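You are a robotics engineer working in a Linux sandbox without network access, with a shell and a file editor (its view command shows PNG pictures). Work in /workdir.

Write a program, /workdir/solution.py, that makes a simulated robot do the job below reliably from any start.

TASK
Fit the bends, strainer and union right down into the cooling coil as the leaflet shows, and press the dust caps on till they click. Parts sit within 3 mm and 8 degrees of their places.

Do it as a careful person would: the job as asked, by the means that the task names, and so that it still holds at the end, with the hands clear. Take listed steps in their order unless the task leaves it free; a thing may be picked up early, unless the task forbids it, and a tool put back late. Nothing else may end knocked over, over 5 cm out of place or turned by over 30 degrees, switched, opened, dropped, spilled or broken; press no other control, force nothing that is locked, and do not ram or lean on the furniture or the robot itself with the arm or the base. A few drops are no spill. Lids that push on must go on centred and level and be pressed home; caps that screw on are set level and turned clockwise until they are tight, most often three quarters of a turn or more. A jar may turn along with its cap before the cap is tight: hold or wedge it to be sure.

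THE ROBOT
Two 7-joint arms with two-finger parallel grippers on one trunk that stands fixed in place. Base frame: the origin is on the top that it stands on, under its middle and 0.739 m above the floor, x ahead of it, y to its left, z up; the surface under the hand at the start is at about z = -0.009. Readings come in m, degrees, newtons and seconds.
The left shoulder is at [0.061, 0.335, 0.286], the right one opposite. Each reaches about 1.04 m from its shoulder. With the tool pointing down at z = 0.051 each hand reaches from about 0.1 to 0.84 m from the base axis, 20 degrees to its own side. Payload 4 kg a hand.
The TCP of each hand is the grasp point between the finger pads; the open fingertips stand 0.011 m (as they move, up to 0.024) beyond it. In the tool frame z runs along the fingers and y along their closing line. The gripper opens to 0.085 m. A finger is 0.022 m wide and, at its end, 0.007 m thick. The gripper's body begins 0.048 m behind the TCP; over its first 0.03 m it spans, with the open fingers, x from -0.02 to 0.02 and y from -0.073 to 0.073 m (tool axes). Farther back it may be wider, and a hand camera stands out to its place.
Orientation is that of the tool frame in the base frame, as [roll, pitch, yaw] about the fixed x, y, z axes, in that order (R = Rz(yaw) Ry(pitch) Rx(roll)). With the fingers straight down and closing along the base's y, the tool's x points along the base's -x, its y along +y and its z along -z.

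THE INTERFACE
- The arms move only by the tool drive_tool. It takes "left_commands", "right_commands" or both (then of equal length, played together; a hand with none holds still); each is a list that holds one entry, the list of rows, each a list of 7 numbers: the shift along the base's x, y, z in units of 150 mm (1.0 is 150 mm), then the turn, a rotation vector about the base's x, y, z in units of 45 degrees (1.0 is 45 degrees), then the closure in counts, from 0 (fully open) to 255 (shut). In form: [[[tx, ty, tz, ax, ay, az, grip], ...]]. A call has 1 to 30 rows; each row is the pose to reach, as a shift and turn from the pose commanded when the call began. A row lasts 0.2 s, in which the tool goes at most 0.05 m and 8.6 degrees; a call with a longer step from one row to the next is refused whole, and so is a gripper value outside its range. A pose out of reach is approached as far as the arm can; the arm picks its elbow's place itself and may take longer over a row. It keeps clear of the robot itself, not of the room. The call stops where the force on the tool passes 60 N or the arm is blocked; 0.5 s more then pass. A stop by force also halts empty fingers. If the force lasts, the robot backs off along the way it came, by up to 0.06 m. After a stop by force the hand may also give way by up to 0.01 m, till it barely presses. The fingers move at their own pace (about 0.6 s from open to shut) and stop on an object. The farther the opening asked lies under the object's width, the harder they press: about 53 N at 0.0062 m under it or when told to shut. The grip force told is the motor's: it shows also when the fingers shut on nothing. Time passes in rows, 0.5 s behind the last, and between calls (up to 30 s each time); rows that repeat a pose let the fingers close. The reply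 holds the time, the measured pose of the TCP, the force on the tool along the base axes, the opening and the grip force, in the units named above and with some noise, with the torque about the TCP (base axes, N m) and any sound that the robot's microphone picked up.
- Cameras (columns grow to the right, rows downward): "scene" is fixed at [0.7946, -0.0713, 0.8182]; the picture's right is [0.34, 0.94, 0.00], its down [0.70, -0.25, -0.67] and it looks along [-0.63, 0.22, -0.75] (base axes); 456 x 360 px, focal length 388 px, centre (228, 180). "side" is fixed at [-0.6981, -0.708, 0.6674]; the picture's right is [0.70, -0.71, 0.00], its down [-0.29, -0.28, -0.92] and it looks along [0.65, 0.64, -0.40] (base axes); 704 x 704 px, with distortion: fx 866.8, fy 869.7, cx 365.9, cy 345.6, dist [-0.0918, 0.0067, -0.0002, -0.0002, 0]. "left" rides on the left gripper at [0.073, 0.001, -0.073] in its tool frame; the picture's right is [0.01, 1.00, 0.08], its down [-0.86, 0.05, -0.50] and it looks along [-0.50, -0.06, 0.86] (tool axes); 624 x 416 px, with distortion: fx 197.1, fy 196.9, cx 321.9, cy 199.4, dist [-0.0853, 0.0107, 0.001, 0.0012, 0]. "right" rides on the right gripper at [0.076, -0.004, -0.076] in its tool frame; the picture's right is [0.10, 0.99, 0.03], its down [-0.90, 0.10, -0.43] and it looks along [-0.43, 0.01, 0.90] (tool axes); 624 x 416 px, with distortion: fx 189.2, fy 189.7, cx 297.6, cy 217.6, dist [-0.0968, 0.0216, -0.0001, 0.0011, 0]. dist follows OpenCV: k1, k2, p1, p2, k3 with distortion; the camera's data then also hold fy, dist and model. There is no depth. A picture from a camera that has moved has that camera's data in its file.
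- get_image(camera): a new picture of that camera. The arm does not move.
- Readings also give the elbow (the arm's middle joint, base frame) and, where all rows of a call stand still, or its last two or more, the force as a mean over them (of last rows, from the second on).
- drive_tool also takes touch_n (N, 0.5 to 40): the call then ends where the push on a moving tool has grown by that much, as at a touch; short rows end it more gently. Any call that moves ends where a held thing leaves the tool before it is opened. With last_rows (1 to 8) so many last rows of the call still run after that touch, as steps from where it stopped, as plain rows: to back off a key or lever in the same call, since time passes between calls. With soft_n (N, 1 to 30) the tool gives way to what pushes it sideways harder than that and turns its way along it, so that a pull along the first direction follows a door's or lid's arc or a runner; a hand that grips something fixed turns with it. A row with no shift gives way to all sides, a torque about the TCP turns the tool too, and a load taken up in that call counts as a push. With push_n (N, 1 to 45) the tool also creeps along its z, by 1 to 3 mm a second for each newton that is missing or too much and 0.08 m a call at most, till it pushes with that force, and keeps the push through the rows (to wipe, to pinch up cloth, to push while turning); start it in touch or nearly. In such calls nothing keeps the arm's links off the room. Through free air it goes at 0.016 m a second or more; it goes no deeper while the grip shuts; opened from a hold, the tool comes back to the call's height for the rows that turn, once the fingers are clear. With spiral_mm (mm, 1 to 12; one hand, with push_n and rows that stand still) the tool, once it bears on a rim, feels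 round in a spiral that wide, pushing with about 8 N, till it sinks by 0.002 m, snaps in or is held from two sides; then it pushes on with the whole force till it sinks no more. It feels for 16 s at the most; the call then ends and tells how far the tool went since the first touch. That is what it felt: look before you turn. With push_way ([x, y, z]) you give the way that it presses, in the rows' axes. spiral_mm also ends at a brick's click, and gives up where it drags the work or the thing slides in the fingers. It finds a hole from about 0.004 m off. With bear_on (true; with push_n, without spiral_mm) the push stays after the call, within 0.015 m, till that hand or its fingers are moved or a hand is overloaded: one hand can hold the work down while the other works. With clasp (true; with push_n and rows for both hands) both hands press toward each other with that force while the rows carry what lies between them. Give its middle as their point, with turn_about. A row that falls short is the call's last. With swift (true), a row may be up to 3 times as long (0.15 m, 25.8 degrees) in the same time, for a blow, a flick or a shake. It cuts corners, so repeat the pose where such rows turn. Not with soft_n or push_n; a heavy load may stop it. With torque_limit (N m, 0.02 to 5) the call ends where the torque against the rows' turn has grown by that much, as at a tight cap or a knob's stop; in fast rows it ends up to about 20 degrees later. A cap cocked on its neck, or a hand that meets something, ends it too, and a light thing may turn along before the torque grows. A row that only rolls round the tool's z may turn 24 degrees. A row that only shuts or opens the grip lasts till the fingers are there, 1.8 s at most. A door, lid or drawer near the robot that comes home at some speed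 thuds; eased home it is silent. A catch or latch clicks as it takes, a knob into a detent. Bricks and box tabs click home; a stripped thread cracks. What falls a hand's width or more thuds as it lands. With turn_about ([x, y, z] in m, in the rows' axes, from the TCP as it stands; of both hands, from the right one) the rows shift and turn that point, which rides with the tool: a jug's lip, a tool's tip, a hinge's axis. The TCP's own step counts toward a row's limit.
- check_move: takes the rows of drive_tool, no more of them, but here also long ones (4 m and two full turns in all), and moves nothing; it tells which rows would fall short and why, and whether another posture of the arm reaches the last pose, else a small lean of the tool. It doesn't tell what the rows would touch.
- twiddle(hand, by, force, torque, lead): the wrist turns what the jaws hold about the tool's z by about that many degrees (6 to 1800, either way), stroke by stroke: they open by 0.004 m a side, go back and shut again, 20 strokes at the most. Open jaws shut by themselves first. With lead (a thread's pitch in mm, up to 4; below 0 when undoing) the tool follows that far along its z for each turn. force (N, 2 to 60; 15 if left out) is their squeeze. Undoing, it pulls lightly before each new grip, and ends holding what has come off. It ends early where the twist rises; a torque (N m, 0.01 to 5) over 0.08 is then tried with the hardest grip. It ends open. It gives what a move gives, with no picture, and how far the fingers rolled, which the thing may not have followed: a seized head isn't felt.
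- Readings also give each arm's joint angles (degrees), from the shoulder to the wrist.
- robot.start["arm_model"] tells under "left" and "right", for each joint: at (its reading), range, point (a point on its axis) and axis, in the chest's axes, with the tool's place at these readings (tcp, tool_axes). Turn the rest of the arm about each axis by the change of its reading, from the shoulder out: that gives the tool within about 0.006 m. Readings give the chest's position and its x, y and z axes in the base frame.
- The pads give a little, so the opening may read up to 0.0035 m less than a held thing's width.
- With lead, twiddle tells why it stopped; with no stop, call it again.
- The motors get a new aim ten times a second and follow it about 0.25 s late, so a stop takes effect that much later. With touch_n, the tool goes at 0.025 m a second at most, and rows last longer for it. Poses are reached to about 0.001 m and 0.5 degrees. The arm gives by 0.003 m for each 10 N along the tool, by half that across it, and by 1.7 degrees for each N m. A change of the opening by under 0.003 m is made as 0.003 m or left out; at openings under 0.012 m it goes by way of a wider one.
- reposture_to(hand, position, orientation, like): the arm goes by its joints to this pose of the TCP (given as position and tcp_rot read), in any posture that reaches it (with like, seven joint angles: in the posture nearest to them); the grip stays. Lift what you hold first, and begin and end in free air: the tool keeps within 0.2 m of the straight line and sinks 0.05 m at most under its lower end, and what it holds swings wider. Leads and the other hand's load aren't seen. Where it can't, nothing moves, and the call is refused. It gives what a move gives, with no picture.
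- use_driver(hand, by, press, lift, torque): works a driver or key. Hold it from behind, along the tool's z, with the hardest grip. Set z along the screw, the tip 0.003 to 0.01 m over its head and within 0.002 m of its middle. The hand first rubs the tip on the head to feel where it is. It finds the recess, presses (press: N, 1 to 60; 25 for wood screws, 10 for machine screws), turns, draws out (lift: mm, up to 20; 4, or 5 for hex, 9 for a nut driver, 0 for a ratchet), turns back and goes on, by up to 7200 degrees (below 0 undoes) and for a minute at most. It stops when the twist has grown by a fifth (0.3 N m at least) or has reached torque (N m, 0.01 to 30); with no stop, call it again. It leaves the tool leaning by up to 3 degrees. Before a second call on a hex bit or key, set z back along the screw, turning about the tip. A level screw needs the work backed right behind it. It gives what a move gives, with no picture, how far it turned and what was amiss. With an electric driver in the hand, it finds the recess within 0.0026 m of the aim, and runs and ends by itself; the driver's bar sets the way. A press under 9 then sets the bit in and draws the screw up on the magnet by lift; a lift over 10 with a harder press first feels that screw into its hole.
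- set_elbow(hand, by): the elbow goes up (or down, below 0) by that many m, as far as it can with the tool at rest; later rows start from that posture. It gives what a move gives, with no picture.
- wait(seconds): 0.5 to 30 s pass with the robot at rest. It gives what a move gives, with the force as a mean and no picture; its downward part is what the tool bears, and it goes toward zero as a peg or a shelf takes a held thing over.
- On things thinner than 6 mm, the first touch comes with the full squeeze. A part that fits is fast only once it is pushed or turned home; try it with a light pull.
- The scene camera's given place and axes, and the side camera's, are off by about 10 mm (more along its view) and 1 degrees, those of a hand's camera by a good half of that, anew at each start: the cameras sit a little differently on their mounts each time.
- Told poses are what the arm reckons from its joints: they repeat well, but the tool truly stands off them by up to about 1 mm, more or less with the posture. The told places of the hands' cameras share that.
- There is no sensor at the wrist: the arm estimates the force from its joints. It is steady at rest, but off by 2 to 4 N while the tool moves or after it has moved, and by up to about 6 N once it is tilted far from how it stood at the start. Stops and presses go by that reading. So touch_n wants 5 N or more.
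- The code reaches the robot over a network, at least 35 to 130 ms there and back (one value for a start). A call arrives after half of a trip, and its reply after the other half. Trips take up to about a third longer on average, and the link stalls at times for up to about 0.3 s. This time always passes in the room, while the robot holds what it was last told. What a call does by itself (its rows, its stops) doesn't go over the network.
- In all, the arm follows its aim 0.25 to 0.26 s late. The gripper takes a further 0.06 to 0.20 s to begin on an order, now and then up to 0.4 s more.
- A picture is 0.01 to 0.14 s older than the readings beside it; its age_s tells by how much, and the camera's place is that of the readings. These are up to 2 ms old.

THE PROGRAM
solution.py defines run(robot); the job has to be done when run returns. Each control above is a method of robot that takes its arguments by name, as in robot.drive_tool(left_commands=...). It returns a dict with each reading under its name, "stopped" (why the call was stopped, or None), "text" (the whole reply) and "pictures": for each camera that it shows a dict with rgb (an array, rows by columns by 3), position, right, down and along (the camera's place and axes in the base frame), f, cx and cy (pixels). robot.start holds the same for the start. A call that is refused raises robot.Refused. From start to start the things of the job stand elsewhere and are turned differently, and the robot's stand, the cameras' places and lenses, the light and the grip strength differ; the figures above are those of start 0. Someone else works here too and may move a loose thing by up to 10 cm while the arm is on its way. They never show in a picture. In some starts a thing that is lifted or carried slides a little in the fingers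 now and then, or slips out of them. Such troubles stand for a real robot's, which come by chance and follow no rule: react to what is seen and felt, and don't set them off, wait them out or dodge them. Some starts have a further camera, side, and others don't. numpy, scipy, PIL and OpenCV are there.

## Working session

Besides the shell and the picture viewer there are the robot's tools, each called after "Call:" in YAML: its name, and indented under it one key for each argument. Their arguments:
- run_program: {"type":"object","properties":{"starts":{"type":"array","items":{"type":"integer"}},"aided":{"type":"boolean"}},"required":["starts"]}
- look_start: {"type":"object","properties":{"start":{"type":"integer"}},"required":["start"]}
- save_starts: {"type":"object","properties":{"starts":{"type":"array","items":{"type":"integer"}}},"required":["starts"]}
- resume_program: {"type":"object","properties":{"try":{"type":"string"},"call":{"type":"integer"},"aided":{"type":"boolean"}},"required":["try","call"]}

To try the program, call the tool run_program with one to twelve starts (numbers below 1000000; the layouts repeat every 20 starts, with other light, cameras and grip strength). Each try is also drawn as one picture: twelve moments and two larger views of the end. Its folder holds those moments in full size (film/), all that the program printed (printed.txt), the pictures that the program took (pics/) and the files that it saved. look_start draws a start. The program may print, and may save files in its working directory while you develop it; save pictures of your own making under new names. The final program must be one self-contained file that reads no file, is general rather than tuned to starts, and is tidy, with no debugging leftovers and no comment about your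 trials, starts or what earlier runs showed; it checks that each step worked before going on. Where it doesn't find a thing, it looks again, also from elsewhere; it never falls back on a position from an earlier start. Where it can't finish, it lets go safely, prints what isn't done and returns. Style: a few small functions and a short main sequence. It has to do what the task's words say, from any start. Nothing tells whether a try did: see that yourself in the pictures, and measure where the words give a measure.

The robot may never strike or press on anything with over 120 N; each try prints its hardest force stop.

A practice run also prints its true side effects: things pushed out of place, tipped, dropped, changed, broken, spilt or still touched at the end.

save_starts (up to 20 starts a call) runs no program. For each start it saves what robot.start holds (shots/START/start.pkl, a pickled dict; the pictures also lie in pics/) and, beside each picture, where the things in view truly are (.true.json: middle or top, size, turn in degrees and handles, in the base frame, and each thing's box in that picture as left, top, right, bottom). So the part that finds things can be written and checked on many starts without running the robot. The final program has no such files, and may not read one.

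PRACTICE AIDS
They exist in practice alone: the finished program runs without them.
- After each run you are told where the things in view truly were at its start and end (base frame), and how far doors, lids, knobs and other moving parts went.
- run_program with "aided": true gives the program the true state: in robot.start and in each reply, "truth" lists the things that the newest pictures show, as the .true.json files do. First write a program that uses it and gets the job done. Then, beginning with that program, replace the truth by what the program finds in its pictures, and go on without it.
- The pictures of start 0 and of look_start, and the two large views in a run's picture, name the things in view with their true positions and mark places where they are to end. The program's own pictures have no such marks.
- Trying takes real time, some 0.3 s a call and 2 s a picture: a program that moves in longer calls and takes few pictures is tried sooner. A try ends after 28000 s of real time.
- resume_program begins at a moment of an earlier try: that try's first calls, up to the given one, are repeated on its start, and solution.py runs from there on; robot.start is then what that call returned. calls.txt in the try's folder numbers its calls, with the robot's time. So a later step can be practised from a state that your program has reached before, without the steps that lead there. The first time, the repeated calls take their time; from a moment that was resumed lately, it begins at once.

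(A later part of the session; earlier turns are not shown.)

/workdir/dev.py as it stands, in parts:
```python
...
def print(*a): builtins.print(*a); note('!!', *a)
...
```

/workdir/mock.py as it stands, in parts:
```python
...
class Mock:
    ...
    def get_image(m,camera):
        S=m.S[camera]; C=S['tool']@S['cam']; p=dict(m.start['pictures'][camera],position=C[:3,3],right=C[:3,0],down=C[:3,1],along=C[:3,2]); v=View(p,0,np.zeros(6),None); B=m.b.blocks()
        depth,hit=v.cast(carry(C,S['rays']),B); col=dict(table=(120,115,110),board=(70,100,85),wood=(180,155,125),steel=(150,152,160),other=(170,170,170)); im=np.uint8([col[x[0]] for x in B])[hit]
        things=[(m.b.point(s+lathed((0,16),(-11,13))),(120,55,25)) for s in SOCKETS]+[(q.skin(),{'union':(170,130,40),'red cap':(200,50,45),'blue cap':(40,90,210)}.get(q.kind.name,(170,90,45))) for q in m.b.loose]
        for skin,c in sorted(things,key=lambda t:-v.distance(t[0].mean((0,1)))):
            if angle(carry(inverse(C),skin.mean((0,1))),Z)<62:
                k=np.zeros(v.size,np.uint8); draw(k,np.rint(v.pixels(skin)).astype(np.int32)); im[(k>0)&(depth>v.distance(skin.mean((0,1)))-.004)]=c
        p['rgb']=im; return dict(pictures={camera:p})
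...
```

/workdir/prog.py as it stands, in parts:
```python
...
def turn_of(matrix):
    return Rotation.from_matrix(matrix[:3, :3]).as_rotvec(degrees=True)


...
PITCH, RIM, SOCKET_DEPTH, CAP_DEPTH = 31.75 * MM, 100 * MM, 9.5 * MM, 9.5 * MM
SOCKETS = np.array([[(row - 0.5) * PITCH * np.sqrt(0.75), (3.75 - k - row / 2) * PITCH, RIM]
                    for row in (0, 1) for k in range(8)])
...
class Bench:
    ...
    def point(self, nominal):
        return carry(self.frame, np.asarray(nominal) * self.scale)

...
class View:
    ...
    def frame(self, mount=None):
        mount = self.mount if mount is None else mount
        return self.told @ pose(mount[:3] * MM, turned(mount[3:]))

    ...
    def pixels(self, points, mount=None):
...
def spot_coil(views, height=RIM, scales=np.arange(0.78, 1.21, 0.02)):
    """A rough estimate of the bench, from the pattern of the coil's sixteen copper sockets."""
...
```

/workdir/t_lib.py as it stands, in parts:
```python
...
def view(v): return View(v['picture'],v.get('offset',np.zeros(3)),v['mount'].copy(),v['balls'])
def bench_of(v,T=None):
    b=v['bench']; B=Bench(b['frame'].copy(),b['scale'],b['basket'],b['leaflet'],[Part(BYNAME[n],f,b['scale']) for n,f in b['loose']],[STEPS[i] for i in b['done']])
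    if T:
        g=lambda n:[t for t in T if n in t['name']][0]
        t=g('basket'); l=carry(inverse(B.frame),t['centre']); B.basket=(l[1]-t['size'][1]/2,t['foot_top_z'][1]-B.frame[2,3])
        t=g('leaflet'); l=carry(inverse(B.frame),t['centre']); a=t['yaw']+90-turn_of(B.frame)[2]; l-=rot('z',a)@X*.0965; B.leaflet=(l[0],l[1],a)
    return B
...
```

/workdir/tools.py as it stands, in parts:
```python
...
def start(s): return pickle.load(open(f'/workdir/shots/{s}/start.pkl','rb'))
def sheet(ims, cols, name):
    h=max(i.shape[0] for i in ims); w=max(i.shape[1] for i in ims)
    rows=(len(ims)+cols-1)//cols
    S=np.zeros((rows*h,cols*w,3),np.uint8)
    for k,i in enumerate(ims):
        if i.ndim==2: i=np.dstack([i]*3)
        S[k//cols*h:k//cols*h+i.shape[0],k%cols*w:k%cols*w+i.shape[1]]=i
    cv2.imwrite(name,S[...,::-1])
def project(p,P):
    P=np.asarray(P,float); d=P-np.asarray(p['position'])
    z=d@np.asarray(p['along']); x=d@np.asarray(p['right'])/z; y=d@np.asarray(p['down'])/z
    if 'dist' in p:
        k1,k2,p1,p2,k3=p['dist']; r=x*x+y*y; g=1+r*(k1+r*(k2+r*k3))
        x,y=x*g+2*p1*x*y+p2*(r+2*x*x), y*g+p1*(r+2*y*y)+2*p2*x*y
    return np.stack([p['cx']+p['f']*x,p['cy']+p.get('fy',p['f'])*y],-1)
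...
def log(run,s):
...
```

```bash
cd /workdir && cat t_lib.py t_plan.py; cat > t_417.py <<'E'
from t_lib import *
from tools import *
D=log(27,417); V=D['views']
for i in range(96,112):
    v=V[i]; print(i,v['call'],v['who'][-50:],v['tool'][:3,3],v['bench']['frame'][:3,3], round(np.degrees(np.arctan2(*v['bench']['frame'][1::-1,0])),1))
sheet([cv2.resize(V[i]['picture']['rgb'][::-1,::-1],None,fx=.8,fy=.8,interpolation=cv2.INTER_AREA) for i in (100,101,102,103,104,105)],3,'/tmp/a.png')
E
python3 t_417.py
```

```text
from tools import *
import tools,prog,time,sys,warnings; warnings.simplefilter("ignore")
from prog import *
KIND={'bend':BEND,'strainer':STRAINER,'union':UNION,'red dust':RED_CAP,'blue dust':BLUE_CAP}
BYNAME={s.kind.name:s.kind for s in STEPS}
def view(v): return View(v['picture'],v.get('offset',np.zeros(3)),v['mount'].copy(),v['balls'])
def bench_of(v,T=None):
    b=v['bench']; B=Bench(b['frame'].copy(),b['scale'],b['basket'],b['leaflet'],[Part(BYNAME[n],f,b['scale']) for n,f in b['loose']],[STEPS[i] for i in b['done']])
    if T:
        g=lambda n:[t for t in T if n in t['name']][0]
        t=g('basket'); l=carry(inverse(B.frame),t['centre']); B.basket=(l[1]-t['size'][1]/2,t['foot_top_z'][1]-B.frame[2,3])
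        t=g('leaflet'); l=carry(inverse(B.frame),t['centre']); a=t['yaw']+90-turn_of(B.frame)[2]; l-=rot('z',a)@X*.0965; B.leaflet=(l[0],l[1],a)
    return B
def report(P,T,verbose=False):
    T=[(k,t) for n,k in KIND.items() for t in T if n in t['name']]; E=[]
    for k,t in T:
        q=min([p for p in P if p.kind is k],key=lambda p:length(p.middle()-t['centre']),default=None)
        if q is None or length(q.middle()-t['centre'])>.02: print('   MISSING',k.name,t['centre'],t['tilt'],[(p.kind.name,((p.middle()-t['centre'])/MM).round(),round(angle(p.frame[:3,2],Z)),'%.2f'%p.share,[(float(a),b) for a,b in p.rivals]) for p in P if length(p.middle()-t['centre'])<.03]); continue
        e=(q.middle()-t['centre'])/MM; tilt=angle(q.frame[:3,2],Z)
        dy=wrap(2*(np.degrees(np.arctan2(q.frame[1,1],q.frame[0,1]))-t['yaw']))/2 if k is BEND else 0
        sc=q.share; riv=getattr(q,'rivals',[])
        E.append([*e,dy,sc])
        if verbose or length(e)>2.5 or abs(dy)>4 or (abs(t['tilt']-tilt)>4 and 'cap' not in k.name) or sc<.35 or (riv and riv[0][0]>.85 and ('cap' not in k.name or riv[0][1]!=k.name)):
            print('  ',k.name,e.round(1),'yaw %.0f tilt %.0f/%d'%(dy,tilt,t['tilt']),'%.2f'%sc,[(float(a),b) for a,b in riv])
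    for p in P:
        if min(length(p.middle()-t['centre']) for k,t in T if k is p.kind)>.02: print('   FALSE',p.kind.name,p.middle().round(3),round(angle(p.frame[:3,2],Z)),'%.2f'%p.share,round(p.area),[(float(a),b) for a,b in p.rivals])
    E=np.array(E); print('   n',len(P),'mean',E.mean(0).round(2),'sd',E.std(0).round(2),flush=True)
from t_lib import *
class R: pass
def world(s):
    T=truth(s); r=R(); r.start=start(s); g=lambda n:[t for t in T if n in t['name']]
    if glob.glob(f'v/bench{s}.pkl'): b=bench_of(pickle.load(open(f'v/bench{s}.pkl','rb')))
    else:
        c=g('small cool')[0]; k=g('job board')[0]['size'][0]/.68
        b=bench_of(dict(bench=dict(frame=pose([*c['centre'][:2],c['foot_top_z'][0]],rot('z',c['yaw']+90)),scale=k,basket=0,leaflet=0,loose=[],done=[])),T)
        for n,kind in KIND.items():
            for t in g(n):
                A=rot('z',t['yaw']+90)@rot('y',90 if t['tilt']>60 else 0)
                b.loose.append(grounded(Part(kind,pose(np.array(t['centre'])-A[:,2]*kind.height*k/2,A),k),b))
    for p in b.loose:
        if p.kind.tint and (s not in (6,10) or p.kind is BLUE_CAP): p.frame=grounded(p.moved(0,p.frame[:3,:3].T),b).frame
    arms=Arm(r,'right'),Arm(r,'left'); arms[0].other,arms[1].other=arms[::-1]
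    for a in arms: a.tool=a.rest; a.joints=posture(a.side,a.tool); a.parked=True
    return arms,b
def do(arms,b,step):
    out=[]
    for _ in range(4):
        try: p=plan_step(arms,b,step)
        except Setback as e: return out+['FAIL%s'%[((q.middle()*1e3).round().tolist(),round(angle(q.frame[:3,2],Z))) for q in b.loose if q.kind is step.kind]]
        out.append('%s%s%.0f/%.0f,%.0f'%(p.arm.name[0],'' if p.seats else '*',p.cost,lean(p.hold.take(p.part)),lean(p.goal@p.hold.tool))+('' if p.cost<8 else ' w%.0f g%.1f'%(p.hold.width*1e3,1e3*Room(p.arm,b,p.part).arm_gaps(p.hold.take(p.part),p.opening).min())))
        p.arm.parked=False; p.arm.other.parked=True; b.loose.remove(p.part)
        if p.seats: b.placed.append(step); return out
        b.loose.append(p.part.at(p.goal))
    return out+['FAILLOOP']
def why(arms,b,part):
    from collections import Counter
    names=[s for s,_,_ in b.blocks()]; names[-6:]='label','plate','plate','basket','shirt','leaflet'; names+=['STAND','other','cups']+['part']*20
    for a in arms:
        room=Room(a,b,part); best=[]
        for h in holds(part,b):
            t=h.take(part); c,w=h.cost,h.width
            if lean(t)>66: continue
            G=[room.arm_gaps(x,ww) for x,ww in ((t,w),(t,w+.006),(hover(t),w+.006))]
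            if min(map(len,G))>1: g=np.min(G,0); best.append((round(float(g.min())*1e3,1),names[g.argmin()],round(lean(t)),round(w*1e3),c))
        print('  ',a.name,sorted(best)[::-1][:5])
if __name__=='__main__':
  for s in map(int,sys.argv[1:]) if sys.argv[1:] else range(20):
    arms,b=world(s); out=[]; t0=time.time()
    for step in STEPS:
        o=do(arms,b,step); out+=[x for x in o if 'FAIL' in x or '*' in x or not x.endswith('/0,0')]
        if 'FAIL' in o[-1]: why(arms,b,[q for q in b.loose if q.kind is step.kind][0])
    print(s,'%.0fs'%(time.time()-t0),' '.join(out),flush=True)
96 349 e_up.bring.examine.view_closely.look_round.look_at [ 0.333  -0.3355  0.0718] [0.2421 0.0853 0.0074] -7.5
97 353 e_up.bring.examine.view_closely.look_round.look_at [ 0.2711 -0.3348  0.0716] [0.2421 0.0853 0.0074] -7.5
98 357 e_up.bring.examine.view_closely.look_round.look_at [ 0.2719 -0.2743  0.072 ] [0.2421 0.0853 0.0074] -7.5
99 362 pipe_up.bring.pick [ 0.302  -0.2618  0.0564] [0.2421 0.0853 0.0074] -7.5
100 376 e_up.bring.examine.view_closely.look_round.look_at [0.2496 0.1158 0.1655] [0.2421 0.0853 0.0074] -7.5
101 379 e_up.bring.examine.view_closely.look_round.look_at [0.3733 0.1028 0.0955] [0.2421 0.0853 0.0074] -7.5
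102 383 e_up.bring.examine.view_closely.look_round.look_at [0.3737 0.0415 0.0956] [0.2421 0.0853 0.0074] -7.5
103 386 e_up.bring.examine.view_closely.look_round.look_at [ 0.27   -0.0011  0.1658] [0.2421 0.0853 0.0074] -7.5
104 391 pipe_up.bring.pick [0.3428 0.0729 0.1046] [0.2421 0.0853 0.0074] -7.5
105 555 pipe_up.check_coil.view_closely.look_round.look_at [0.2347 0.1276 0.2063] [0.2421 0.0853 0.0074] -7.5
106 557 pipe_up.check_coil.view_closely.look_round.look_at [0.264  0.1231 0.2065] [0.2421 0.0853 0.0074] -7.5
107 559 pipe_up.check_coil.view_closely.look_round.look_at [0.2851 0.0855 0.2067] [0.2421 0.0853 0.0074] -7.5
108 561 pipe_up.check_coil.view_closely.look_round.look_at [0.2636 0.0481 0.2064] [0.2421 0.0853 0.0074] -7.5
109 563 pipe_up.check_coil.view_closely.look_round.look_at [0.2204 0.0482 0.2064] [0.2421 0.0853 0.0074] -7.5
110 565 pipe_up.check_coil.view_closely.look_round.look_at [0.1981 0.0858 0.2069] [0.2421 0.0853 0.0074] -7.5
111 570 pipe_up.view_from_above.look_round.look_at [ 0.2287 -0.1651  0.2472] [0.2138 0.1157 0.0074] 6.1
```

View /tmp/a.png

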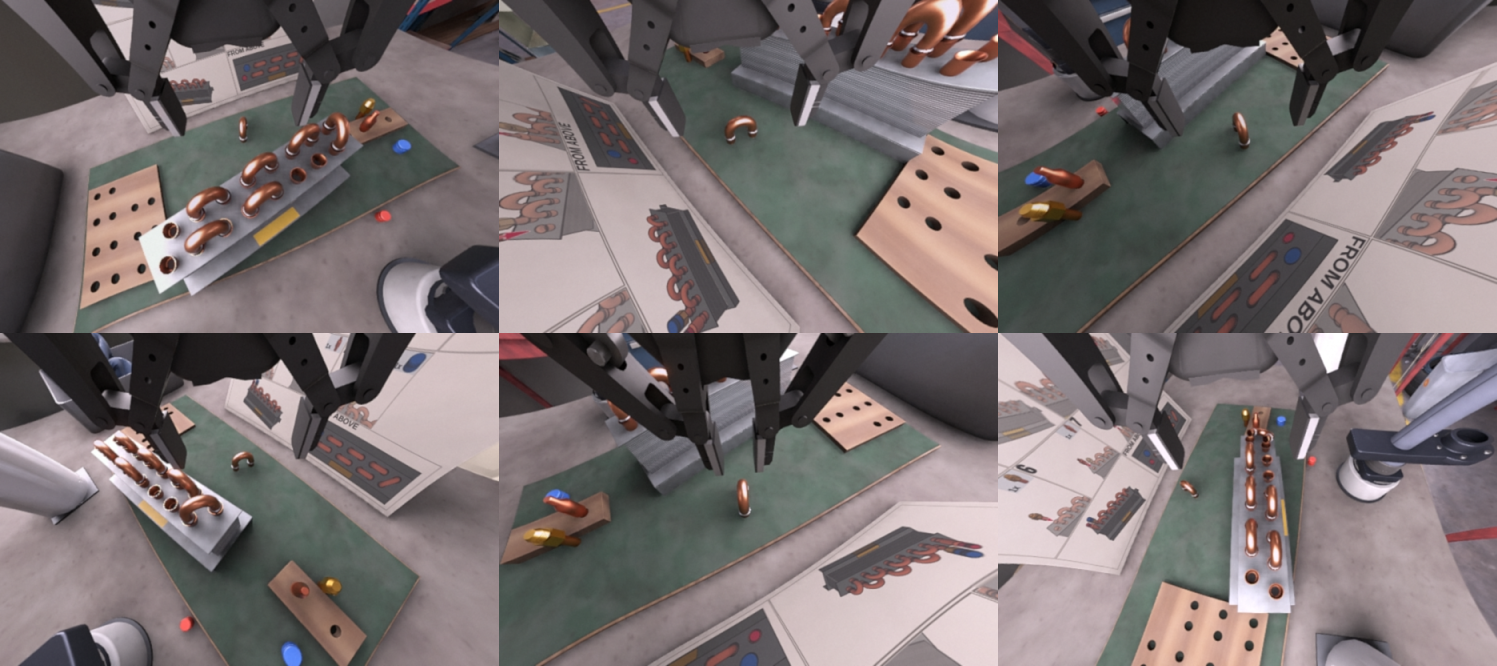

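```bash
cd /workdir && cat > t_417.py <<'E'
from t_lib import *
from tools import *
D=log(27,417); V=D['views']
for i in range(56,105):
    v=V[i]; b=bench_of(v); r=spot_coil([view(v)],b.point(Z*RIM)[2],[b.scale])
    if r: print(i,v['call'],v['hand'][0],v['who'].split('.')[1:3],v['tool'][:3,3],r.frame[:2,3], round(turn_of(r.frame)[2],1))
E
python3 t_417.py;  sed -n '270,282p;365,412p' runs/027_start417/out.txt | sed -E 's/\["(left|right) joints allow[^]]*\]",? ?//; s/pipe_up.bring.//; s/.drive.command//; s/view_closely.look_round.//' | cut -c1-150
```

```text
57 227 r ['bring', 'examine'] [0.2073 0.3368 0.1073] [ 0.204 -0.082] -21.0
58 231 l ['bring', 'examine'] [0.0792 0.4999 0.192 ] [ 0.316 -0.252] -21.0
60 235 l ['bring', 'examine'] [0.2441 0.2652 0.1921] [ 0.31  -0.182] -21.0
61 241 r ['bring', 'pick'] [0.1527 0.3668 0.0703] [ 0.202 -0.05 ] -21.0
77 280 l ['view_from_above', 'look_round'] [0.2984 0.2692 0.2476] [ 0.286 -0.198] -21.0
78 282 l ['view_from_above', 'look_round'] [0.2462 0.2692 0.247 ] [ 0.192 -0.17 ] -21.0
79 284 l ['view_from_above', 'look_round'] [0.2234 0.2961 0.2473] [ 0.172 -0.244] -21.0
80 286 l ['take_stock', 'examine'] [0.2434 0.2665 0.192 ] [ 0.312 -0.18 ] -21.0
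82 290 l ['take_stock', 'examine'] [0.0798 0.5006 0.1918] [ 0.248 -0.246] -21.0
87 307 r ['take_stock', 'examine'] [ 0.1212 -0.1027  0.1197] [0.258 0.282] -1.5
88 310 r ['take_stock', 'examine'] [ 0.204  -0.1241  0.0844] [0.366 0.166] -9.0
90 317 r ['bring', 'examine'] [0.2077 0.3372 0.1062] [ 0.192 -0.084] -21.0
91 321 l ['bring', 'examine'] [0.0796 0.4996 0.1921] [ 0.374 -0.24 ] -19.5
93 325 l ['bring', 'examine'] [0.2437 0.2659 0.1922] [ 0.314 -0.182] -21.0
94 331 r ['bring', 'pick'] [0.1697 0.3648 0.0654] [ 0.206 -0.102] -21.0
95 345 l ['bring', 'examine'] [ 0.3329 -0.2742  0.0722] [0.204 0.038] 10.5
96 349 l ['bring', 'examine'] [ 0.333  -0.3355  0.0718] [ 0.202 -0.01 ] -12.0
PLAN front bend 3 right staging cost 15.7 lean 15 15 [0.1412 0.3686 0.0021] tilt 90 w 0.041 c 9.0 0 4.0s
  #236 627.4 r pick.set_fingers [ 360.  -500.1  449.6] f [0.3 1.6 1.4] w 0.0552 q [-25   5   5  75   0 100 -90] ]
  #237 628.5 l pick.travel.park [244.2 265.4 270.3] f [-0.1 -0.6  0.3] w 0.0851 q [ 16 -14  -2 125   0  68  27] ]
  #238 635.0 l pick.travel.park.swing.command [359.9 499.7 450.4] f [-0.7 -1.   1.1] w 0.0851 q [-27   5   3  76   0 100 -90] 
  #239 640.1 r pick.travel.swing.command [178.  312.6 100.3] f [-1.4  1.8 -1.1] w 0.0552 q [ 72  60  -1  49 -14  74 -76] 
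  #240 641.3 r pick.travel.move [152.7 366.8  70.3] f [1.  1.3 2.3] w 0.0552 q [ 76  71   0  29 -15  82 -82] ]
  #241 picture 61 pick
absent? bend 0.87 806
  #242 643.7 r pick.feel [144.9 367.9  40.2] f [-1.1  0.5  1.3] w 0.0552 q [ 76  72   0  32 -15  78 -81] ["right hand out of reach, approached as far 
SETBACK the fingers met something beside the bend pick
  #243 645.5 r back_out.let_go.set_fingers [144.9 367.9  40.2] f [-1.2  0.6  1.3] w 0.0624 q [ 76  72   0  32 -15  78 -81] ]
  #244 646.9 r back_out.let_go.move [157.3 365.7  88.6] f [-1.3  1.9  1.7] w 0.0624 q [ 75  70   0  28 -14  84 -82] ]
!! front bend 3: the fingers met something beside the bend; looking again
PLAN front bend 3 right staging cost 17.7 lean 30 30 [0.141  0.3683 0.0021] tilt 90 w 0.041 c 9.0 0 5.4s
  #314 802.2 r examine.look_at.travel.move [ 245.  -155.9  160.2] f [-1.4  0.7 -0.6] w 0.0851 q [ 43   6   0 132   0  42 -68] ]
  #315 806.9 r examine.look_at.travel.swing.command [216.5 308.8 159.4] f [-0.5 -0.2  0.3] w 0.0851 q [  76   56    1   44   -1   80 -101] 
  #316 808.1 r examine.look_at.travel.move [207.7 337.2 106.2] f [-0.7 -0.7  0.9] w 0.0851 q [  78   63    1   38   -1   79 -102] ]
  #317 picture 90 examine.look_at
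  #318 810.4 r examine.look_at.travel.park [207.  336.6 251.4] f [-0.2  0.2  0. ] w 0.0851 q [  77   67    3    2   -3  111 -102] ['right hand out of 
  #319 815.8 r examine.look_at.travel.park.swing.command [ 359.9 -500.6  450. ] f [-0.6  2.3 -1. ] w 0.0851 q [-25   5   6  75  -1 100 -89] 
  #320 819.5 l examine.look_at.travel.swing.command [ 79.6 499.6 192.1] f [ 0.  -0.6  0.5] w 0.0851 q [-81 -10   2 139   1  51 -32] 
  #321 picture 91 examine.look_at
  #322 822.5 l examine.look_at.travel.swing.command [243.9 470.9 192.2] f [ 0.2 -1.5  1.5] w 0.0851 q [-46  -1  -8 132   0  49  -7] 
  #323 picture 92 examine.look_at
  #324 826.2 l examine.look_at.travel.swing.command [243.7 265.9 192.2] f [-0.3  0.1  0.2] w 0.0851 q [ 14  -6  -5 136   0  50  27] 
  #325 picture 93 examine.look_at
examine bend 4 [ 0.1  0.3 -0. ] 90 0.57
PLAN front bend 3 right staging cost 18.4 lean 30 30 [0.1411 0.3686 0.0021] tilt 90 w 0.041 c 9.0 0 5.0s
  #326 833.2 r pick.set_fingers [ 360.2 -500.3  450. ] f [-0.6  2.4 -1. ] w 0.0552 q [-24   5   6  75  -1 100 -89] ]
  #327 834.2 l pick.travel.park [243.4 265.6 270.2] f [ 0.3 -0.8 -0.4] w 0.0851 q [ 18 -14  -1 125   0  68  26] ]
  #328 840.8 l pick.travel.park.swing.command [360.4 500.3 450.1] f [-0.1 -0.8  0.2] w 0.0851 q [-27   5   3  76   0 100 -90] 
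  #329 846.0 r pick.travel.swing.command [181.6 337.1 100.1] f [-0.5  0.6 -0.7] w 0.0552 q [ 67  70   1  32 -30  88 -71] 
  #330 847.1 r pick.travel.move [169.7 364.8  65.4] f [-0.1  1.2  0.9] w 0.0552 q [ 69  79   1  17 -30  92 -75] ]
  #331 picture 94 pick
absent? bend 0.76 489
  #332 850.4 r pick.feel [145.6 367.6  21.9] f [-0.9  2.   1. ] w 0.0552 q [ 70  79   0  24 -30  84 -73] ]
  #333 852.2 r pick.set_fingers [145.8 367.7  22.3] f [-1.3  1.6  1.2] w 0.0408 q [ 70  79   0  24 -30  84 -73] ]
  #334 854.1 r pick.feel [145.5 368.2  47.7] f [0.2 1.5 0.2] w 0.0408 q [ 70  78   0  23 -30  86 -74] ]
  #335 861.6 r set_down.travel.move [ 421.4 -180.   227.5] f [-0.7  2.4 -0.8] w 0.0408 q [ 10  22  14 104 -36  72 -49] ]
  #336 864.2 r set_down.travel.move [ 302.4 -308.7   46.8] f [ 1.1  0.9 -0.4] w 0.0408 q [-15  36  18 139 -61  42   1] ]
  #337 870.3 r set_down.feel [ 302.7 -309.1   22.6] f [-0.7 -0.6  0.8] w 0.0408 q [-17  41  16 139 -67  40   7] "stopped in row 27 (right hand): the f
  #338 871.5 r set_down.feel [ 302.8 -309.3   22.6] f [-0.4 -0.7  0.4] w 0.0408 q [-17  41  16 139 -67  40   7] "stopped in row 3 (right hand): the fo
  #339 873.1 r set_down.let_go.set_fingers [ 302.7 -309.2   22.5] f [-0.5 -0.3 -0.1] w 0.0483 q [-17  41  16 139 -67  40   7] ]
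  #340 874.5 r set_down.let_go.move [ 302.8 -334.1   66. ] f [-0.8  1.2  0.9] w 0.0483 q [-17  33  22 136 -52  47  -4] ]
PLAN front bend 3 left staging cost 21.8 lean 45 45 [ 0.3023 -0.3048  0.0021] tilt 90 w 0.041 c 9.0 0 1.1s
  #341 877.5 r examine.look_at.travel.park [ 302.7 -334.2  270.3] f [0.5 0.7 0.2] w 0.0483 q [ -6   2  28 120 -26  77 -45] ]
  #342 880.5 r examine.look_at.travel.park.swing.command [ 360.5 -499.6  450. ] f [-0.5  1.4 -1. ] w 0.0483 q [-23   5   7  75   0 100 -90] 
  #343 885.4 l examine.look_at.travel.swing.command [ 333.2 -274.7  200.3] f [-0.1 -0.4  0.1] w 0.0851 q [  65   56   -2   35    2   88 -111] 
  #344 887.0 l examine.look_at.travel.move [ 332.9 -274.2   72.2] f [-0.2 -0.3  1.3] w 0.0851 q [  65   61   -2   49    1   70 -111] ]
  #345 picture 95 examine.look_at
  #346 888.1 l examine.look_at.travel.move [ 332.5 -274.2  100. ] f [-0.8 -0.9  1.4] w 0.0851 q [  65   60   -1   47    1   73 -111] ]
  #347 893.2 l examine.look_at.travel.swing.command [ 333.  -335.2  100.1] f [-0.4 -0.4  0.8] w 0.0851 q [ 67  75  -1  13   1  92 -23] 
  #348 894.2 l examine.look_at.travel.move [ 333.  -335.5   71.8] f [-1.1 -0.7  0.8] w 0.0851 q [ 67  75  -1  18   1  87 -23] ]
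  #349 picture 96 examine.look_at
  #350 895.5 l examine.look_at.travel.move [ 329.8 -305.8  100.3] f [ 0.2 -1.4  0.1] w 0.0851 q [ 66  65  -1  35   1  80 -22] ]
  #351 900.6 l examine.look_at.travel.swing.command [ 272.6 -305.9  100.4] f [0.5 0.2 1.1] w 0.0851 q [71 61 -2 45  2 75 63] 
  #352 901.8 l examine.look_at.travel.move [ 271.1 -334.8   71.6] f [-0.7  0.   0.6] w 0.0851 q [72 68 -2 34  2 78 62] ]
  #353 picture 97 examine.look_at
  #354 902.9 l examine.look_at.travel.move [ 271.3 -334.4  100.2] f [-0.8 -0.9  0.7] w 0.0851 q [72 66 -2 32  2 82 62] ]
  #355 908.2 l examine.look_at.travel.swing.command [ 271.6 -274.4  100.4] f [-0.3  0.1  0.1] w 0.0851 q [ 70  56  -2  56   1  68 154] 
  #356 909.2 l examine.look_at.travel.move [ 271.9 -274.3   72. ] f [-0.1  0.3  0.3] w 0.0851 q [ 70  58  -2  57   2  65 154] ]
```

```bash
cd /workdir && cat > t_417.py <<'E'
from t_lib import *
from tools import *
D=log(27,417); V=D['views']; ims=[]
for i in (67,79,89,90,91,92,94,95,96,99):
    v=V[i]; b=bench_of(v); w=view(v); im=v['picture']['rgb'].copy()
    u=w.pixels(b.point(SOCKETS)) if hasattr(w,'pixels') else w.project(b.point(SOCKETS))
    for p in u:
        if np.isfinite(p).all() and abs(p).max()<3000: cv2.circle(im,(int(p[0]),int(p[1])),2,(0,255,0),-1)
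    im=np.ascontiguousarray(cv2.resize(im[::-1,::-1],None,fx=.7,fy=.7,interpolation=cv2.INTER_AREA)); cv2.putText(im,str(i),(5,25),0,1,(255,255,0),2); ims.append(im)
sheet(ims,4,'/tmp/a.png')
E
python3 t_417.py; cat src/a_base.py
```

```text
"""Pipe up the cooling coil as its leaflet shows: seven bends, union, strainer, two dust caps."""
from contextlib import suppress
from copy import copy
from dataclasses import dataclass, field
from itertools import chain, product

import cv2
import numpy as np
from scipy import ndimage
from scipy.optimize import least_squares, milp
from scipy.sparse.csgraph import connected_components
from scipy.spatial import cKDTree
from scipy.spatial.distance import cdist
from scipy.spatial.transform import Rotation

MM = 0.001
X, Y, Z = np.eye(3)


class Setback(Exception):
    """A step did not work out."""


# ---------------------------------------------------------------- poses (4 x 4 matrices)

def rot(axes, degrees):
    return Rotation.from_euler(axes, degrees, degrees=True).as_matrix()


def turned(vector):
    return Rotation.from_rotvec(vector, degrees=True).as_matrix()


def turn_of(matrix):
    return Rotation.from_matrix(matrix[:3, :3]).as_rotvec(degrees=True)


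def pose(place=(0, 0, 0), axes=np.eye(3)):
    out = np.eye(4)
    out[:3, :3], out[:3, 3] = axes, place
    return out


def inverse(frame):
    return pose(-frame[:3, :3].T @ frame[:3, 3], frame[:3, :3].T)


def carry(frame, points):
    return np.asarray(points) @ frame[:3, :3].T + frame[:3, 3]


def shifted(frame, by):
    return pose(frame[:3, 3] + by, frame[:3, :3])


def swivelled(frame, centre, degrees):
    return pose(centre, rot("z", degrees)) @ shifted(frame, -centre)


def length(vector):
    return np.linalg.norm(vector, axis=-1)


def unit(vector):
    return vector / (length(vector)[..., None] + 1e-12)


def angle(a, b):
    return np.degrees(np.arccos(np.clip(unit(a) @ unit(b), -1, 1)))


def wrap(degrees):
    return (degrees + 180) % 360 - 180


def grid(*axes):
    return np.stack(np.meshgrid(*axes, indexing="ij"), -1)


def line(start, goal, step=0.04):
    """Poses on the straight way from one pose to another."""
    shift, turn = goal[:3, 3] - start[:3, 3], turn_of(goal @ inverse(start))
    count = int(max(length(shift) / step, length(turn) / 8)) + 1
    return [pose(start[:3, 3] + shift * share, turned(turn * share) @ start[:3, :3])
            for share in np.arange(1, count + 1) / count]
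```

View /tmp/a.png

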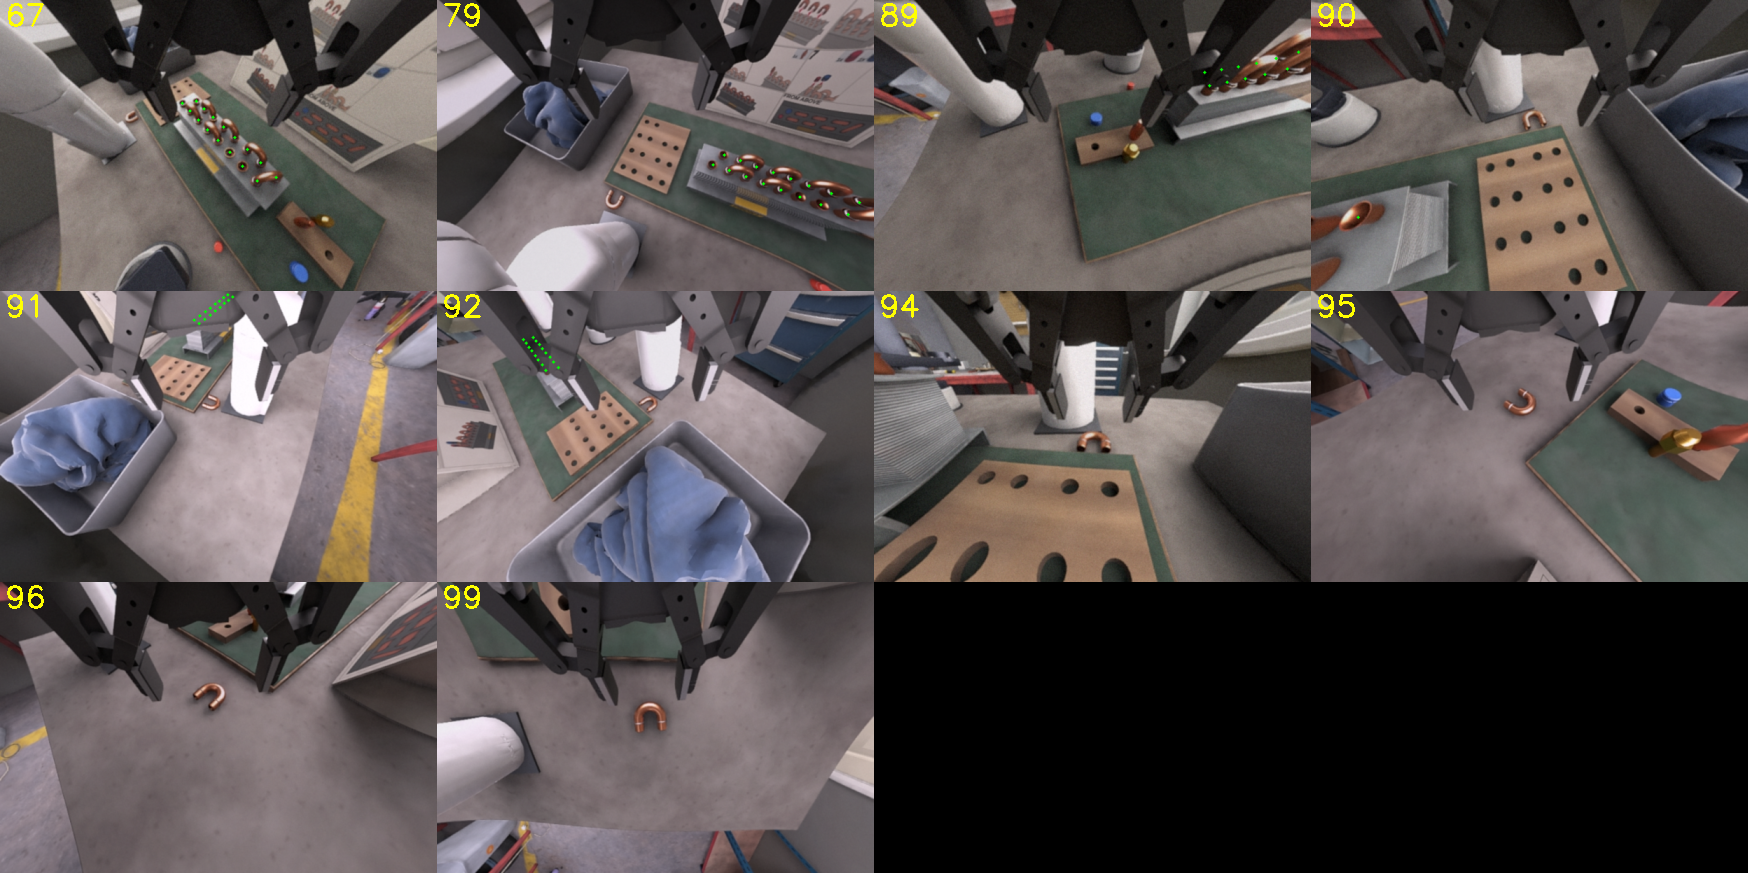

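```bash
cd /workdir && sed -n '390,391p;425,427p' runs/027_start417/out.txt | cut -c1-600; sed -n '278p' runs/027_start417/out.txt | cut -c1-600; cp solution.py /tmp/sol_dev.py; cat > solution.py <<'E'
def run(robot):
    r = robot.get_image(camera="scene")
    print(robot.start["time"], [(t["centre"], t["yaw"]) for t in r["truth"] if "small cool" in t["name"]])
E
```

```text
  #335 861.6 r pipe_up.bring.set_down.travel.move.drive.command [ 421.4 -180.   227.5] f [-0.7  2.4 -0.8] w 0.0408 q [ 10  22  14 104 -36  72 -49] ["right joints allow a turn about the tool's z of: [160.0, -330.0]"]
  #336 864.2 r pipe_up.bring.set_down.travel.move.drive.command [ 302.4 -308.7   46.8] f [ 1.1  0.9 -0.4] w 0.0408 q [-15  36  18 139 -61  42   1] ["right joints allow a turn about the tool's z of: [190.0, -320.0]"]
  #366 934.6 l pipe_up.bring.set_down.travel.move.drive.command [351.5  88.5 140.3] f [-1.6 -1.9 -1.2] w 0.0408 q [ 25  37  26 115 -57  73 -22] ["left joints allow a turn about the tool's z of: [320.0, -160.0]"]
  #367 936.0 l pipe_up.bring.set_down.travel.move.drive.command [352.5  88.6  57.4] f [-1.1 -0.5 -1. ] w 0.0408 q [ 22  48  22 116 -63  67 -12] ["left joints allow a turn about the tool's z of: [310.0, -170.0]"]
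  #368 942.0 l pipe_up.bring.set_down.feel.drive.command [352.4  88.1  35. ] f [-0.6 -1.3  0.6] w 0.0408 q [ 22  52  22 115 -66  66  -9] ["left joints allow a turn about the tool's z of: [310.0, -170.0]", "stopped in row 27 (left hand): the force on the tool changed by as much as was asked; the commanded pose now lies on the row's line, as far along as the tool got"]
  #242 643.7 r pipe_up.bring.pick.feel.drive.command [144.9 367.9  40.2] f [-1.1  0.5  1.3] w 0.0552 q [ 76  72   0  32 -15  78 -81] ["right hand out of reach, approached as far as the arm can: row 8 (row 8: the arm would meet the robot's body; short by 0.005 m and 0.0 degrees)", "right joints allow a turn about the tool's z of: [10.0, 0.0]"]
```

Call:
resume_program:
  try: "027_start417"
  call: 345
  aided: true

```text
start 417: the program ran to its end; ended at 887 s after 1 calls; force stops 0; side effects: none; picture: runs/028_start417/film.png
truly, at the start (base frame, m): copper return bend middle [0.142, 0.369, 0.003], turned -97.0 degrees; copper return bend middle [0.159, 0.202, 0.026], turned -91.0 degrees; copper return bend middle [0.265, 0.353, 0.026], turned -95.0 degrees; copper return bend middle [0.256, 0.284, 0.026], turned 83.0 degrees; copper return bend middle [0.311, 0.347, 0.026], turned 83.0 degrees; copper return bend middle [0.302, 0.278, 0.026], turned 83.0 degrees; copper return bend middle [0.357, 0.342, 0.026], turned 83.0 degrees; copper inlet strainer middle [0.237, -0.114, 0.036], turned 44.0 degrees; brass outlet union middle [0.264, -0.14, 0.031], turned 146.0 degrees; red dust cap middle [0.107, -0.037, 0.004], turned 33.0 degrees; blue dust cap middle [0.176, -0.154, 0.015], turned -98.0 degrees; blue shirt middle [0.319, 0.561, 0.044], its own corners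 (two of the hem, then the upper outer ends) [[0.316, 0.467, 0.004], [0.302, 0.574, 0.002], [0.438, 0.466, 0.013], [0.252, 0.5, 0.002]], the middle of its top edge [0.365, 0.667, 0.006], 12% lying open; coil leaflet middle [0.538, 0.026, 0.129], turned -95.0 degrees; washing basket middle [0.343, 0.567, 0.04], turned -7.0 degrees; small cooling coil middle [0.242, 0.086, 0.054], turned -97.0 degrees; coil job board middle [0.269, 0.082, 0.009], turned -97.0 degrees
truly, at the end (base frame, m): copper return bend middle [0.303, -0.305, 0.003], turned -180.0 degrees; copper return bend middle [0.224, 0.014, 0.109], turned -24.0 degrees; copper return bend middle [0.232, 0.052, 0.109], turned -84.0 degrees; copper return bend middle [0.22, 0.169, 0.109], turned 96.0 degrees; copper return bend middle [0.193, 0.181, 0.109], turned 96.0 degrees; copper return bend middle [0.226, 0.111, 0.109], turned 96.0 degrees; copper return bend middle [0.199, 0.123, 0.109], turned 96.0 degrees; copper inlet strainer middle [0.237, -0.114, 0.036], turned 44.0 degrees; brass outlet union middle [0.264, -0.14, 0.031], turned 146.0 degrees; red dust cap middle [0.107, -0.037, 0.004], turned 33.0 degrees; blue dust cap middle [0.176, -0.154, 0.015], turned -98.0 degrees; coil leaflet middle [0.538, 0.026, 0.129], turned -95.0 degrees; coil job board middle [0.269, 0.082, 0.009], turned -97.0 degrees; small cooling coil middle [0.213, 0.117, 0.054], turned -84.0 degrees
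887.0 [([0.213, 0.117, 0.054], -84.0)]
```

```bash
cd /workdir && cat src/b_model.py
```

```text
# ---------------------------------------------------------------- the work
# Sizes are nominal; the true scale is measured. The bench frame lies on the board under the
# coil's middle, x away from the coil's front. A part's frame lies at its lower end.

PITCH, RIM, SOCKET_DEPTH, CAP_DEPTH = 31.75 * MM, 100 * MM, 9.5 * MM, 9.5 * MM
SOCKETS = np.array([[(row - 0.5) * PITCH * np.sqrt(0.75), (3.75 - k - row / 2) * PITCH, RIM]
                    for row in (0, 1) for k in range(8)])
NEAR, FAR = SOCKETS[:8], SOCKETS[8:]
CIRCLE = np.array([rot("z", a) @ X for a in range(0, 360, 15)])
BOARD = [("table", (-900, -1200, -60), (900, 1200, -12)),       # surface, two corners (mm)
         ("board", (-112, -337, -12), (172, 337, 0)),
         ("wood", (-115, -340, -12), (175, 340, -0.3)),         # the board's edge
         ("wood", (-80, 180, -1), (110, 325, 8)),               # the bends' rack
         ("wood", (-6, -318, 0), (46, -182, 14))]               # the fittings' holder
COIL = [("steel", (-50, -143, 0), (50, 143, 28)),
        ("steel", (-31, -143, 0), (31, 143, 89)),
        ("other", (-51, -44, 20), (0, 44, 68))]                 # its label
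METAL, RED, BLUE, YELLOW, GLINT = range(5)                      # tints: weights of log R, G, B
TINTS = np.float32([(1.6, -1.6, 0), (1, -1.6, 0.6), (-1, 0, 1), (0, 1.2, -1.2), (0, 0, 1.6)])
DOWN = rot("y", 180)
LEANS = sorted(range(-135, 136, 15), key=abs)


@dataclass
class Grip:
    """Where the pads may take a part: their middle, gap and overlap (mm), the tool's axes, and
    how far they may lean and shift from there."""
    centre: tuple
    width: float
    overlap: float
    axes: np.ndarray = field(default_factory=lambda: DOWN)
    cost: float = 0
    leans: list = field(default_factory=lambda: LEANS)
    play: float = 7.5
    skew: float = 0         # the pads turn the part by this much as they shut


@dataclass(eq=False)
class Kind:
    name: str
    rings: np.ndarray       # its skin, as rings of points along its middle line
    grips: list
    hue: float = 35         # degrees from the metal tint toward the yellow one
    tint: int = METAL
    symmetry: int = 10      # it looks the same after this turn about its z

    @property
    def height(self):
        return self.rings[..., 2].max()

    def twins(self):
        return [pose(axes=rot("z", a)) for a in range(0, 360, self.symmetry)]


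def lathed(*profile):
    return np.array([CIRCLE * width / 2 + Z * height for height, width in profile]) * MM


def arched():
    leg = lathed((0, 10), (3, 12.4), (9, 12.7), (14.5, 12.7)) + Y * PITCH / 2
    arch = [(CIRCLE * 6.35 * MM + Y * PITCH / 2) @ rot("x", a).T + Z * 17.5 * MM
            for a in range(0, 181, 18)]
    return np.concatenate([leg, arch, leg[::-1] * (1, -1, 1)])


def end_to_end(height):
    return Grip((0, 0, height / 2), height, 4.5, rot("x", 90) @ DOWN, 10, [0, 180])


BEND = Kind("bend", arched(), symmetry=180, grips=[
    Grip((0, 0, 33.4), 12.7, 9, rot("z", 90) @ DOWN),
    *(Grip((0, 14 * side, 25), 12.7, 6, rot("z", 90) @ DOWN, 8) for side in (1, -1)),
    *(Grip((0, 0, 33.4), 12.7, 9, rot("z", 90) @ DOWN, 8, skew=skew) for skew in (35, -35)),
    Grip((0, 0, 18.5), 44.4, 7, cost=6), Grip((0, 0, 20), 44.4, 6, cost=9),
    *(Grip((0, 8 * side, 19.9), 39.8, 4.5, rot("zy", (90 * roll, 90)), 10)
      for side, roll in product((1, -1), repeat=2)),
    *(Grip((0, 15.9, 7), 12.7, 4.5, rot("z", turn) @ DOWN, 9, LEANS[9:], 0)
      for turn in np.add.outer((0, 180), (0, 20, -20)).flat)])
STRAINER = Kind("strainer", lathed((0, 10), (3, 12.4), (15, 12.4), (20, 19), (31, 19), (42, 19),
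                                   (48, 9.5), (60, 9.5)),
                [Grip((0, 0, 36), 19, 7), Grip((0, 0, 23), 19, 7, cost=6), end_to_end(60)])
UNION = Kind("union", lathed((0, 10), (3, 12.4), (15, 12.4), (23, 12.4), (23.1, 22.5), (30, 22.5),
                             (38, 22.5), (38.1, 16), (47, 16), (51, 10)),
             [Grip((0, 0, 32), 20.5, 6), Grip((0, 0, 9), 12.4, 6, DOWN, 8, LEANS[11:], 0),
              end_to_end(51)], 64)
RED_CAP = Kind("red cap", lathed((0, 16.3), (7, 16.3), (14.5, 16.3), (16, 14)),
               [Grip((0, 0, 9), 16.3, 6), Grip((0, 0, 4), 16.3, 3, cost=8), end_to_end(16)], -4, RED)
BLUE_CAP = Kind("blue cap", lathed((0, 22.8), (7, 22.8), (14.5, 22.8), (16, 20.5)),
                [Grip((0, 0, 9), 22.8, 6), Grip((0, 0, 4), 22.8, 3, cost=8), end_to_end(16)], -145, BLUE)


@dataclass(eq=False)
class Step:
    """One part of the leaflet and its seat in the bench frame."""
    name: str
    kind: Kind
    seat: np.ndarray
    fitting: "Step" = None      # what a cap goes on


def bend_step(name, a, b):
    across = unit(a - b)
    return Step(name, BEND, pose((a + b) / 2 - Z * SOCKET_DEPTH,
                                 np.column_stack([np.cross(across, Z), across, Z])))


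def cap_step(cap, fitting):
    return Step(cap.name, cap, shifted(fitting.seat, Z * (fitting.kind.height - CAP_DEPTH)), fitting)


OUTLET = Step("union", UNION, pose(FAR[0] - Z * SOCKET_DEPTH))
INLET = Step("strainer", STRAINER, pose(NEAR[0] - Z * SOCKET_DEPTH))
STEPS = [*(bend_step(f"back bend {k // 2 + 1}", FAR[k], FAR[k + 1]) for k in (1, 3, 5)),
         bend_step("cross bend", NEAR[7], FAR[7]),
         *(bend_step(f"front bend {k // 2 + 1}", NEAR[k], NEAR[k + 1]) for k in (1, 3, 5)),
         OUTLET, INLET, cap_step(RED_CAP, INLET), cap_step(BLUE_CAP, OUTLET)]


@dataclass(eq=False)
class Part:
    kind: Kind
    frame: np.ndarray
    scale: float
    area: float = 0         # how much of it the pictures bear out, in mm2 and as a share
    share: float = 0

    def at(self, frame):
        return Part(self.kind, frame, self.scale)

    def moved(self, shift, turn=np.eye(3)):
        """The part shifted, and turned about its middle."""
        return self.at(pose(self.middle() + shift, turn) @ shifted(self.frame, -self.middle()))

    def skin(self):
        return carry(self.frame, self.kind.rings * self.scale)

    def middle(self):
        return carry(self.frame, Z * self.kind.height * self.scale / 2)

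    def sunk(self, blocks):
        """Which of its rings are down in the holes of a rack."""
        return np.any([box_gap(frame, corners, self.skin().mean(1)) < 0
                       for surface, frame, corners in blocks if surface == "wood"], 0)

    def needs_close_look(self):
        return self.kind.tint != METAL or self.share < 0.3 or angle(self.frame[:3, 2], Z) > 1

    def balls(self):
        skin = self.skin()
        return np.c_[skin.mean(1), length(skin[:, 0] - skin.mean(1))]


@dataclass
class Bench:
    """What is known of the work: the coil, its board, the parts and the things around."""
    frame: np.ndarray
    scale: float
    basket: tuple = (0.345, 0.08)       # y and z of its near rim
    leaflet: tuple = (0.18, 0, 0)       # x, y and turn of its lower edge
    loose: list = field(default_factory=list)
    placed: list = field(default_factory=list)      # the steps whose part is in its place
    home: list = field(default_factory=list)        # and those where it is felt to be right down
    first_frame: np.ndarray = None      # the coil stands loose and may leave this place

    @property
    def board(self):
        return self.frame if self.first_frame is None else self.first_frame

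    def point(self, nominal):
        return carry(self.frame, np.asarray(nominal) * self.scale)

    def seated(self, step):
        frame = pose(self.point(step.seat[:3, 3]), self.frame[:3, :3] @ step.seat[:3, :3])
        return Part(step.kind, frame, self.scale)

    def fitted(self, *but):
        return [self.seated(step) for step in self.placed if step not in but]

    def others(self, part):
        return [other for other in self.loose if other is not part] + self.fitted()

    def wanted(self):
        return [step.kind for step in STEPS if step not in self.placed]

    def to_do(self):
        return [step for step in STEPS if step not in self.home]

    def cups(self):
        return np.c_[self.point(SOCKETS - Z * 7 * MM), np.full(len(SOCKETS), 9 * MM * self.scale)]

    def sheet(self, x, y, turn):
        """The frame of the leaflet's face: z runs up the sheet."""
        return self.board @ pose((x, y, -0.012 * self.scale), rot("yz", (30, turn)))

    def blocks(self):
        """All that stands on the table, as boxes: surface, frame and two corners."""
        wall, rim = self.basket
        work = [(surface, frame, np.array(corners) * MM * self.scale)
                for frame, blocks in ((self.board, BOARD), (self.frame, COIL)) for surface, *corners in blocks]
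        plates = [("other", pose(SHOULDER * (1, side, 0)), np.array([(-0.05, -0.05, -0.02), (0.05, 0.05, 0)]))
                  for side in (1, -1)]
        return work + plates + [
            ("other", self.board, np.array([(-0.125, wall, -0.02), (0.21, wall + 0.25, rim)])),
            ("other", self.board, np.array([(-0.11, wall + 0.03, 0), (0.2, wall + 0.24, 0.14)])),
            ("other", self.sheet(*self.leaflet), np.array([(0, -0.21, 0), (0.1, 0.21, 0.305)]))]


def box_gap(frame, corners, points):
    """Signed distance of points from a box."""
    out = abs(carry(inverse(frame), points) - corners.mean(0)) - (corners[1] - corners[0]) / 2
    return length(np.maximum(out, 0)) + np.minimum(out.max(-1), 0)


# ---------------------------------------------------------------- the robot's shape

SHOULDER, UPPER_ARM, FOREARM, HAND = np.array([0.06, 0.33, 0.2857]), 0.4208, 0.3143, 0.3094
WIDE_OPEN = 0.0852


def posture(side, tool, leeway=3):
    """Elbow-up joint angles for a tool pose (side: 1 left, -1 right); None if out of reach."""
    x, y, z = tool[:3, 3] - HAND * tool[:3, 2] - SHOULDER * (1, side, 1)
    out, heading = np.hypot(x, y), np.degrees(np.arctan2(y, x))
    cosine = (out ** 2 + z ** 2 - UPPER_ARM ** 2 - FOREARM ** 2) / (2 * UPPER_ARM * FOREARM)
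    if out < 0.1 - leeway * MM or not -0.78 - leeway / 100 < cosine < 0.975 + leeway / 400:
        return None
    elbow = np.arccos(cosine)
    lift = np.arctan2(out, z) - np.arctan2(FOREARM * np.sin(elbow), UPPER_ARM + FOREARM * cosine)
    lift, elbow = np.degrees([lift, elbow])
    wrist = rot("yz", (lift + elbow, heading)).T @ tool[:3, :3]
    twist, bend, roll = np.degrees([np.arctan2(wrist[1, 2], wrist[0, 2]),
                                    np.arccos(min(wrist[2, 2], 1)),
                                    np.arctan2(wrist[2, 1], -wrist[2, 0])])
    roll = wrap(roll - 180)
    if (np.abs([heading, twist, bend - 60, roll]) > np.add((150, 150, 52, 163), leeway)).any():
        return None
    return np.array([-side * heading, lift, 0, elbow, side * twist, bend, side * roll])


def skeleton(side, joints):
    """Shoulder, elbow, wrist and tool pose at these joint angles."""
    q = joints * (-side, 1, side, 1, side, 1, side)
    upper = rot("ZY", q[:2])
    fore = upper @ rot("ZY", q[2:4])
    axes = fore @ rot("ZYZ", q[4:] + (0, 0, 180))
    places = np.cumsum([SHOULDER * (1, side, 1), upper[:, 2] * UPPER_ARM, fore[:, 2] * FOREARM,
                        axes[:, 2] * HAND], axis=0)
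    return *places[:3], pose(places[3], axes)


def rod(a, b, radius, count=8):
    return np.c_[np.linspace(a, b, count), np.full(count, radius)]


def fingertip(width):
    """How far the fingertips stand beyond the TCP."""
    return -0.0325 + np.sqrt(0.05715 ** 2 - (width / 2 - 0.0049) ** 2)


def hand_balls(width):
    """The hand as balls (x, y, z, radius) in the tool frame."""
    y, z = width / 2 / MM, fingertip(width) / MM
    half = [*((x, y + 3.5, z - back, 3.5) for x in (-7.5, 0, 7.5) for back in (3.5, 10, 17, 24, 31)),
            *((x, y + out, z, 0) for x in (-11, 11) for out in (0, 7)),
            *((x, *ball) for x in (-6, 6) for ball in [
                (y + 7, z - 22, 6), (y + 9, z - 33, 8), (y + 8, z - 54, 16), (y + 20, z - 52, 15),
                (40 + 0.4 * y, -45, 18), (45 + 0.25 * y, -70, 18), (20, -62, 18)]),
            (60, 25, -150, 27)]
    body = [(-43, 0, -95, 20), *((0, 0, -back, 47) for back in range(118, 320, 38))]
    return np.vstack([half, np.multiply(half, (1, -1, 1, 1)), body]) * MM


def balls_at(frame, balls):
    return np.c_[carry(frame, balls[:, :3]), balls[:, 3]]


STAND = np.vstack([rod((0, 0, 0.02), (0, 0, 0.08), 0.06, 2), rod((-0.05, 0, 0.11), (0.05, 0, 0.11), 0.045, 3),
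                   rod((0, 0, 0.1), (-0.1, 0, 0.6), 0.025, 16),
                   *(rod(SHOULDER * (1, side, 0), SHOULDER * (1, side, 1), 0.054, 12)
                     for side in (1, -1))])
```

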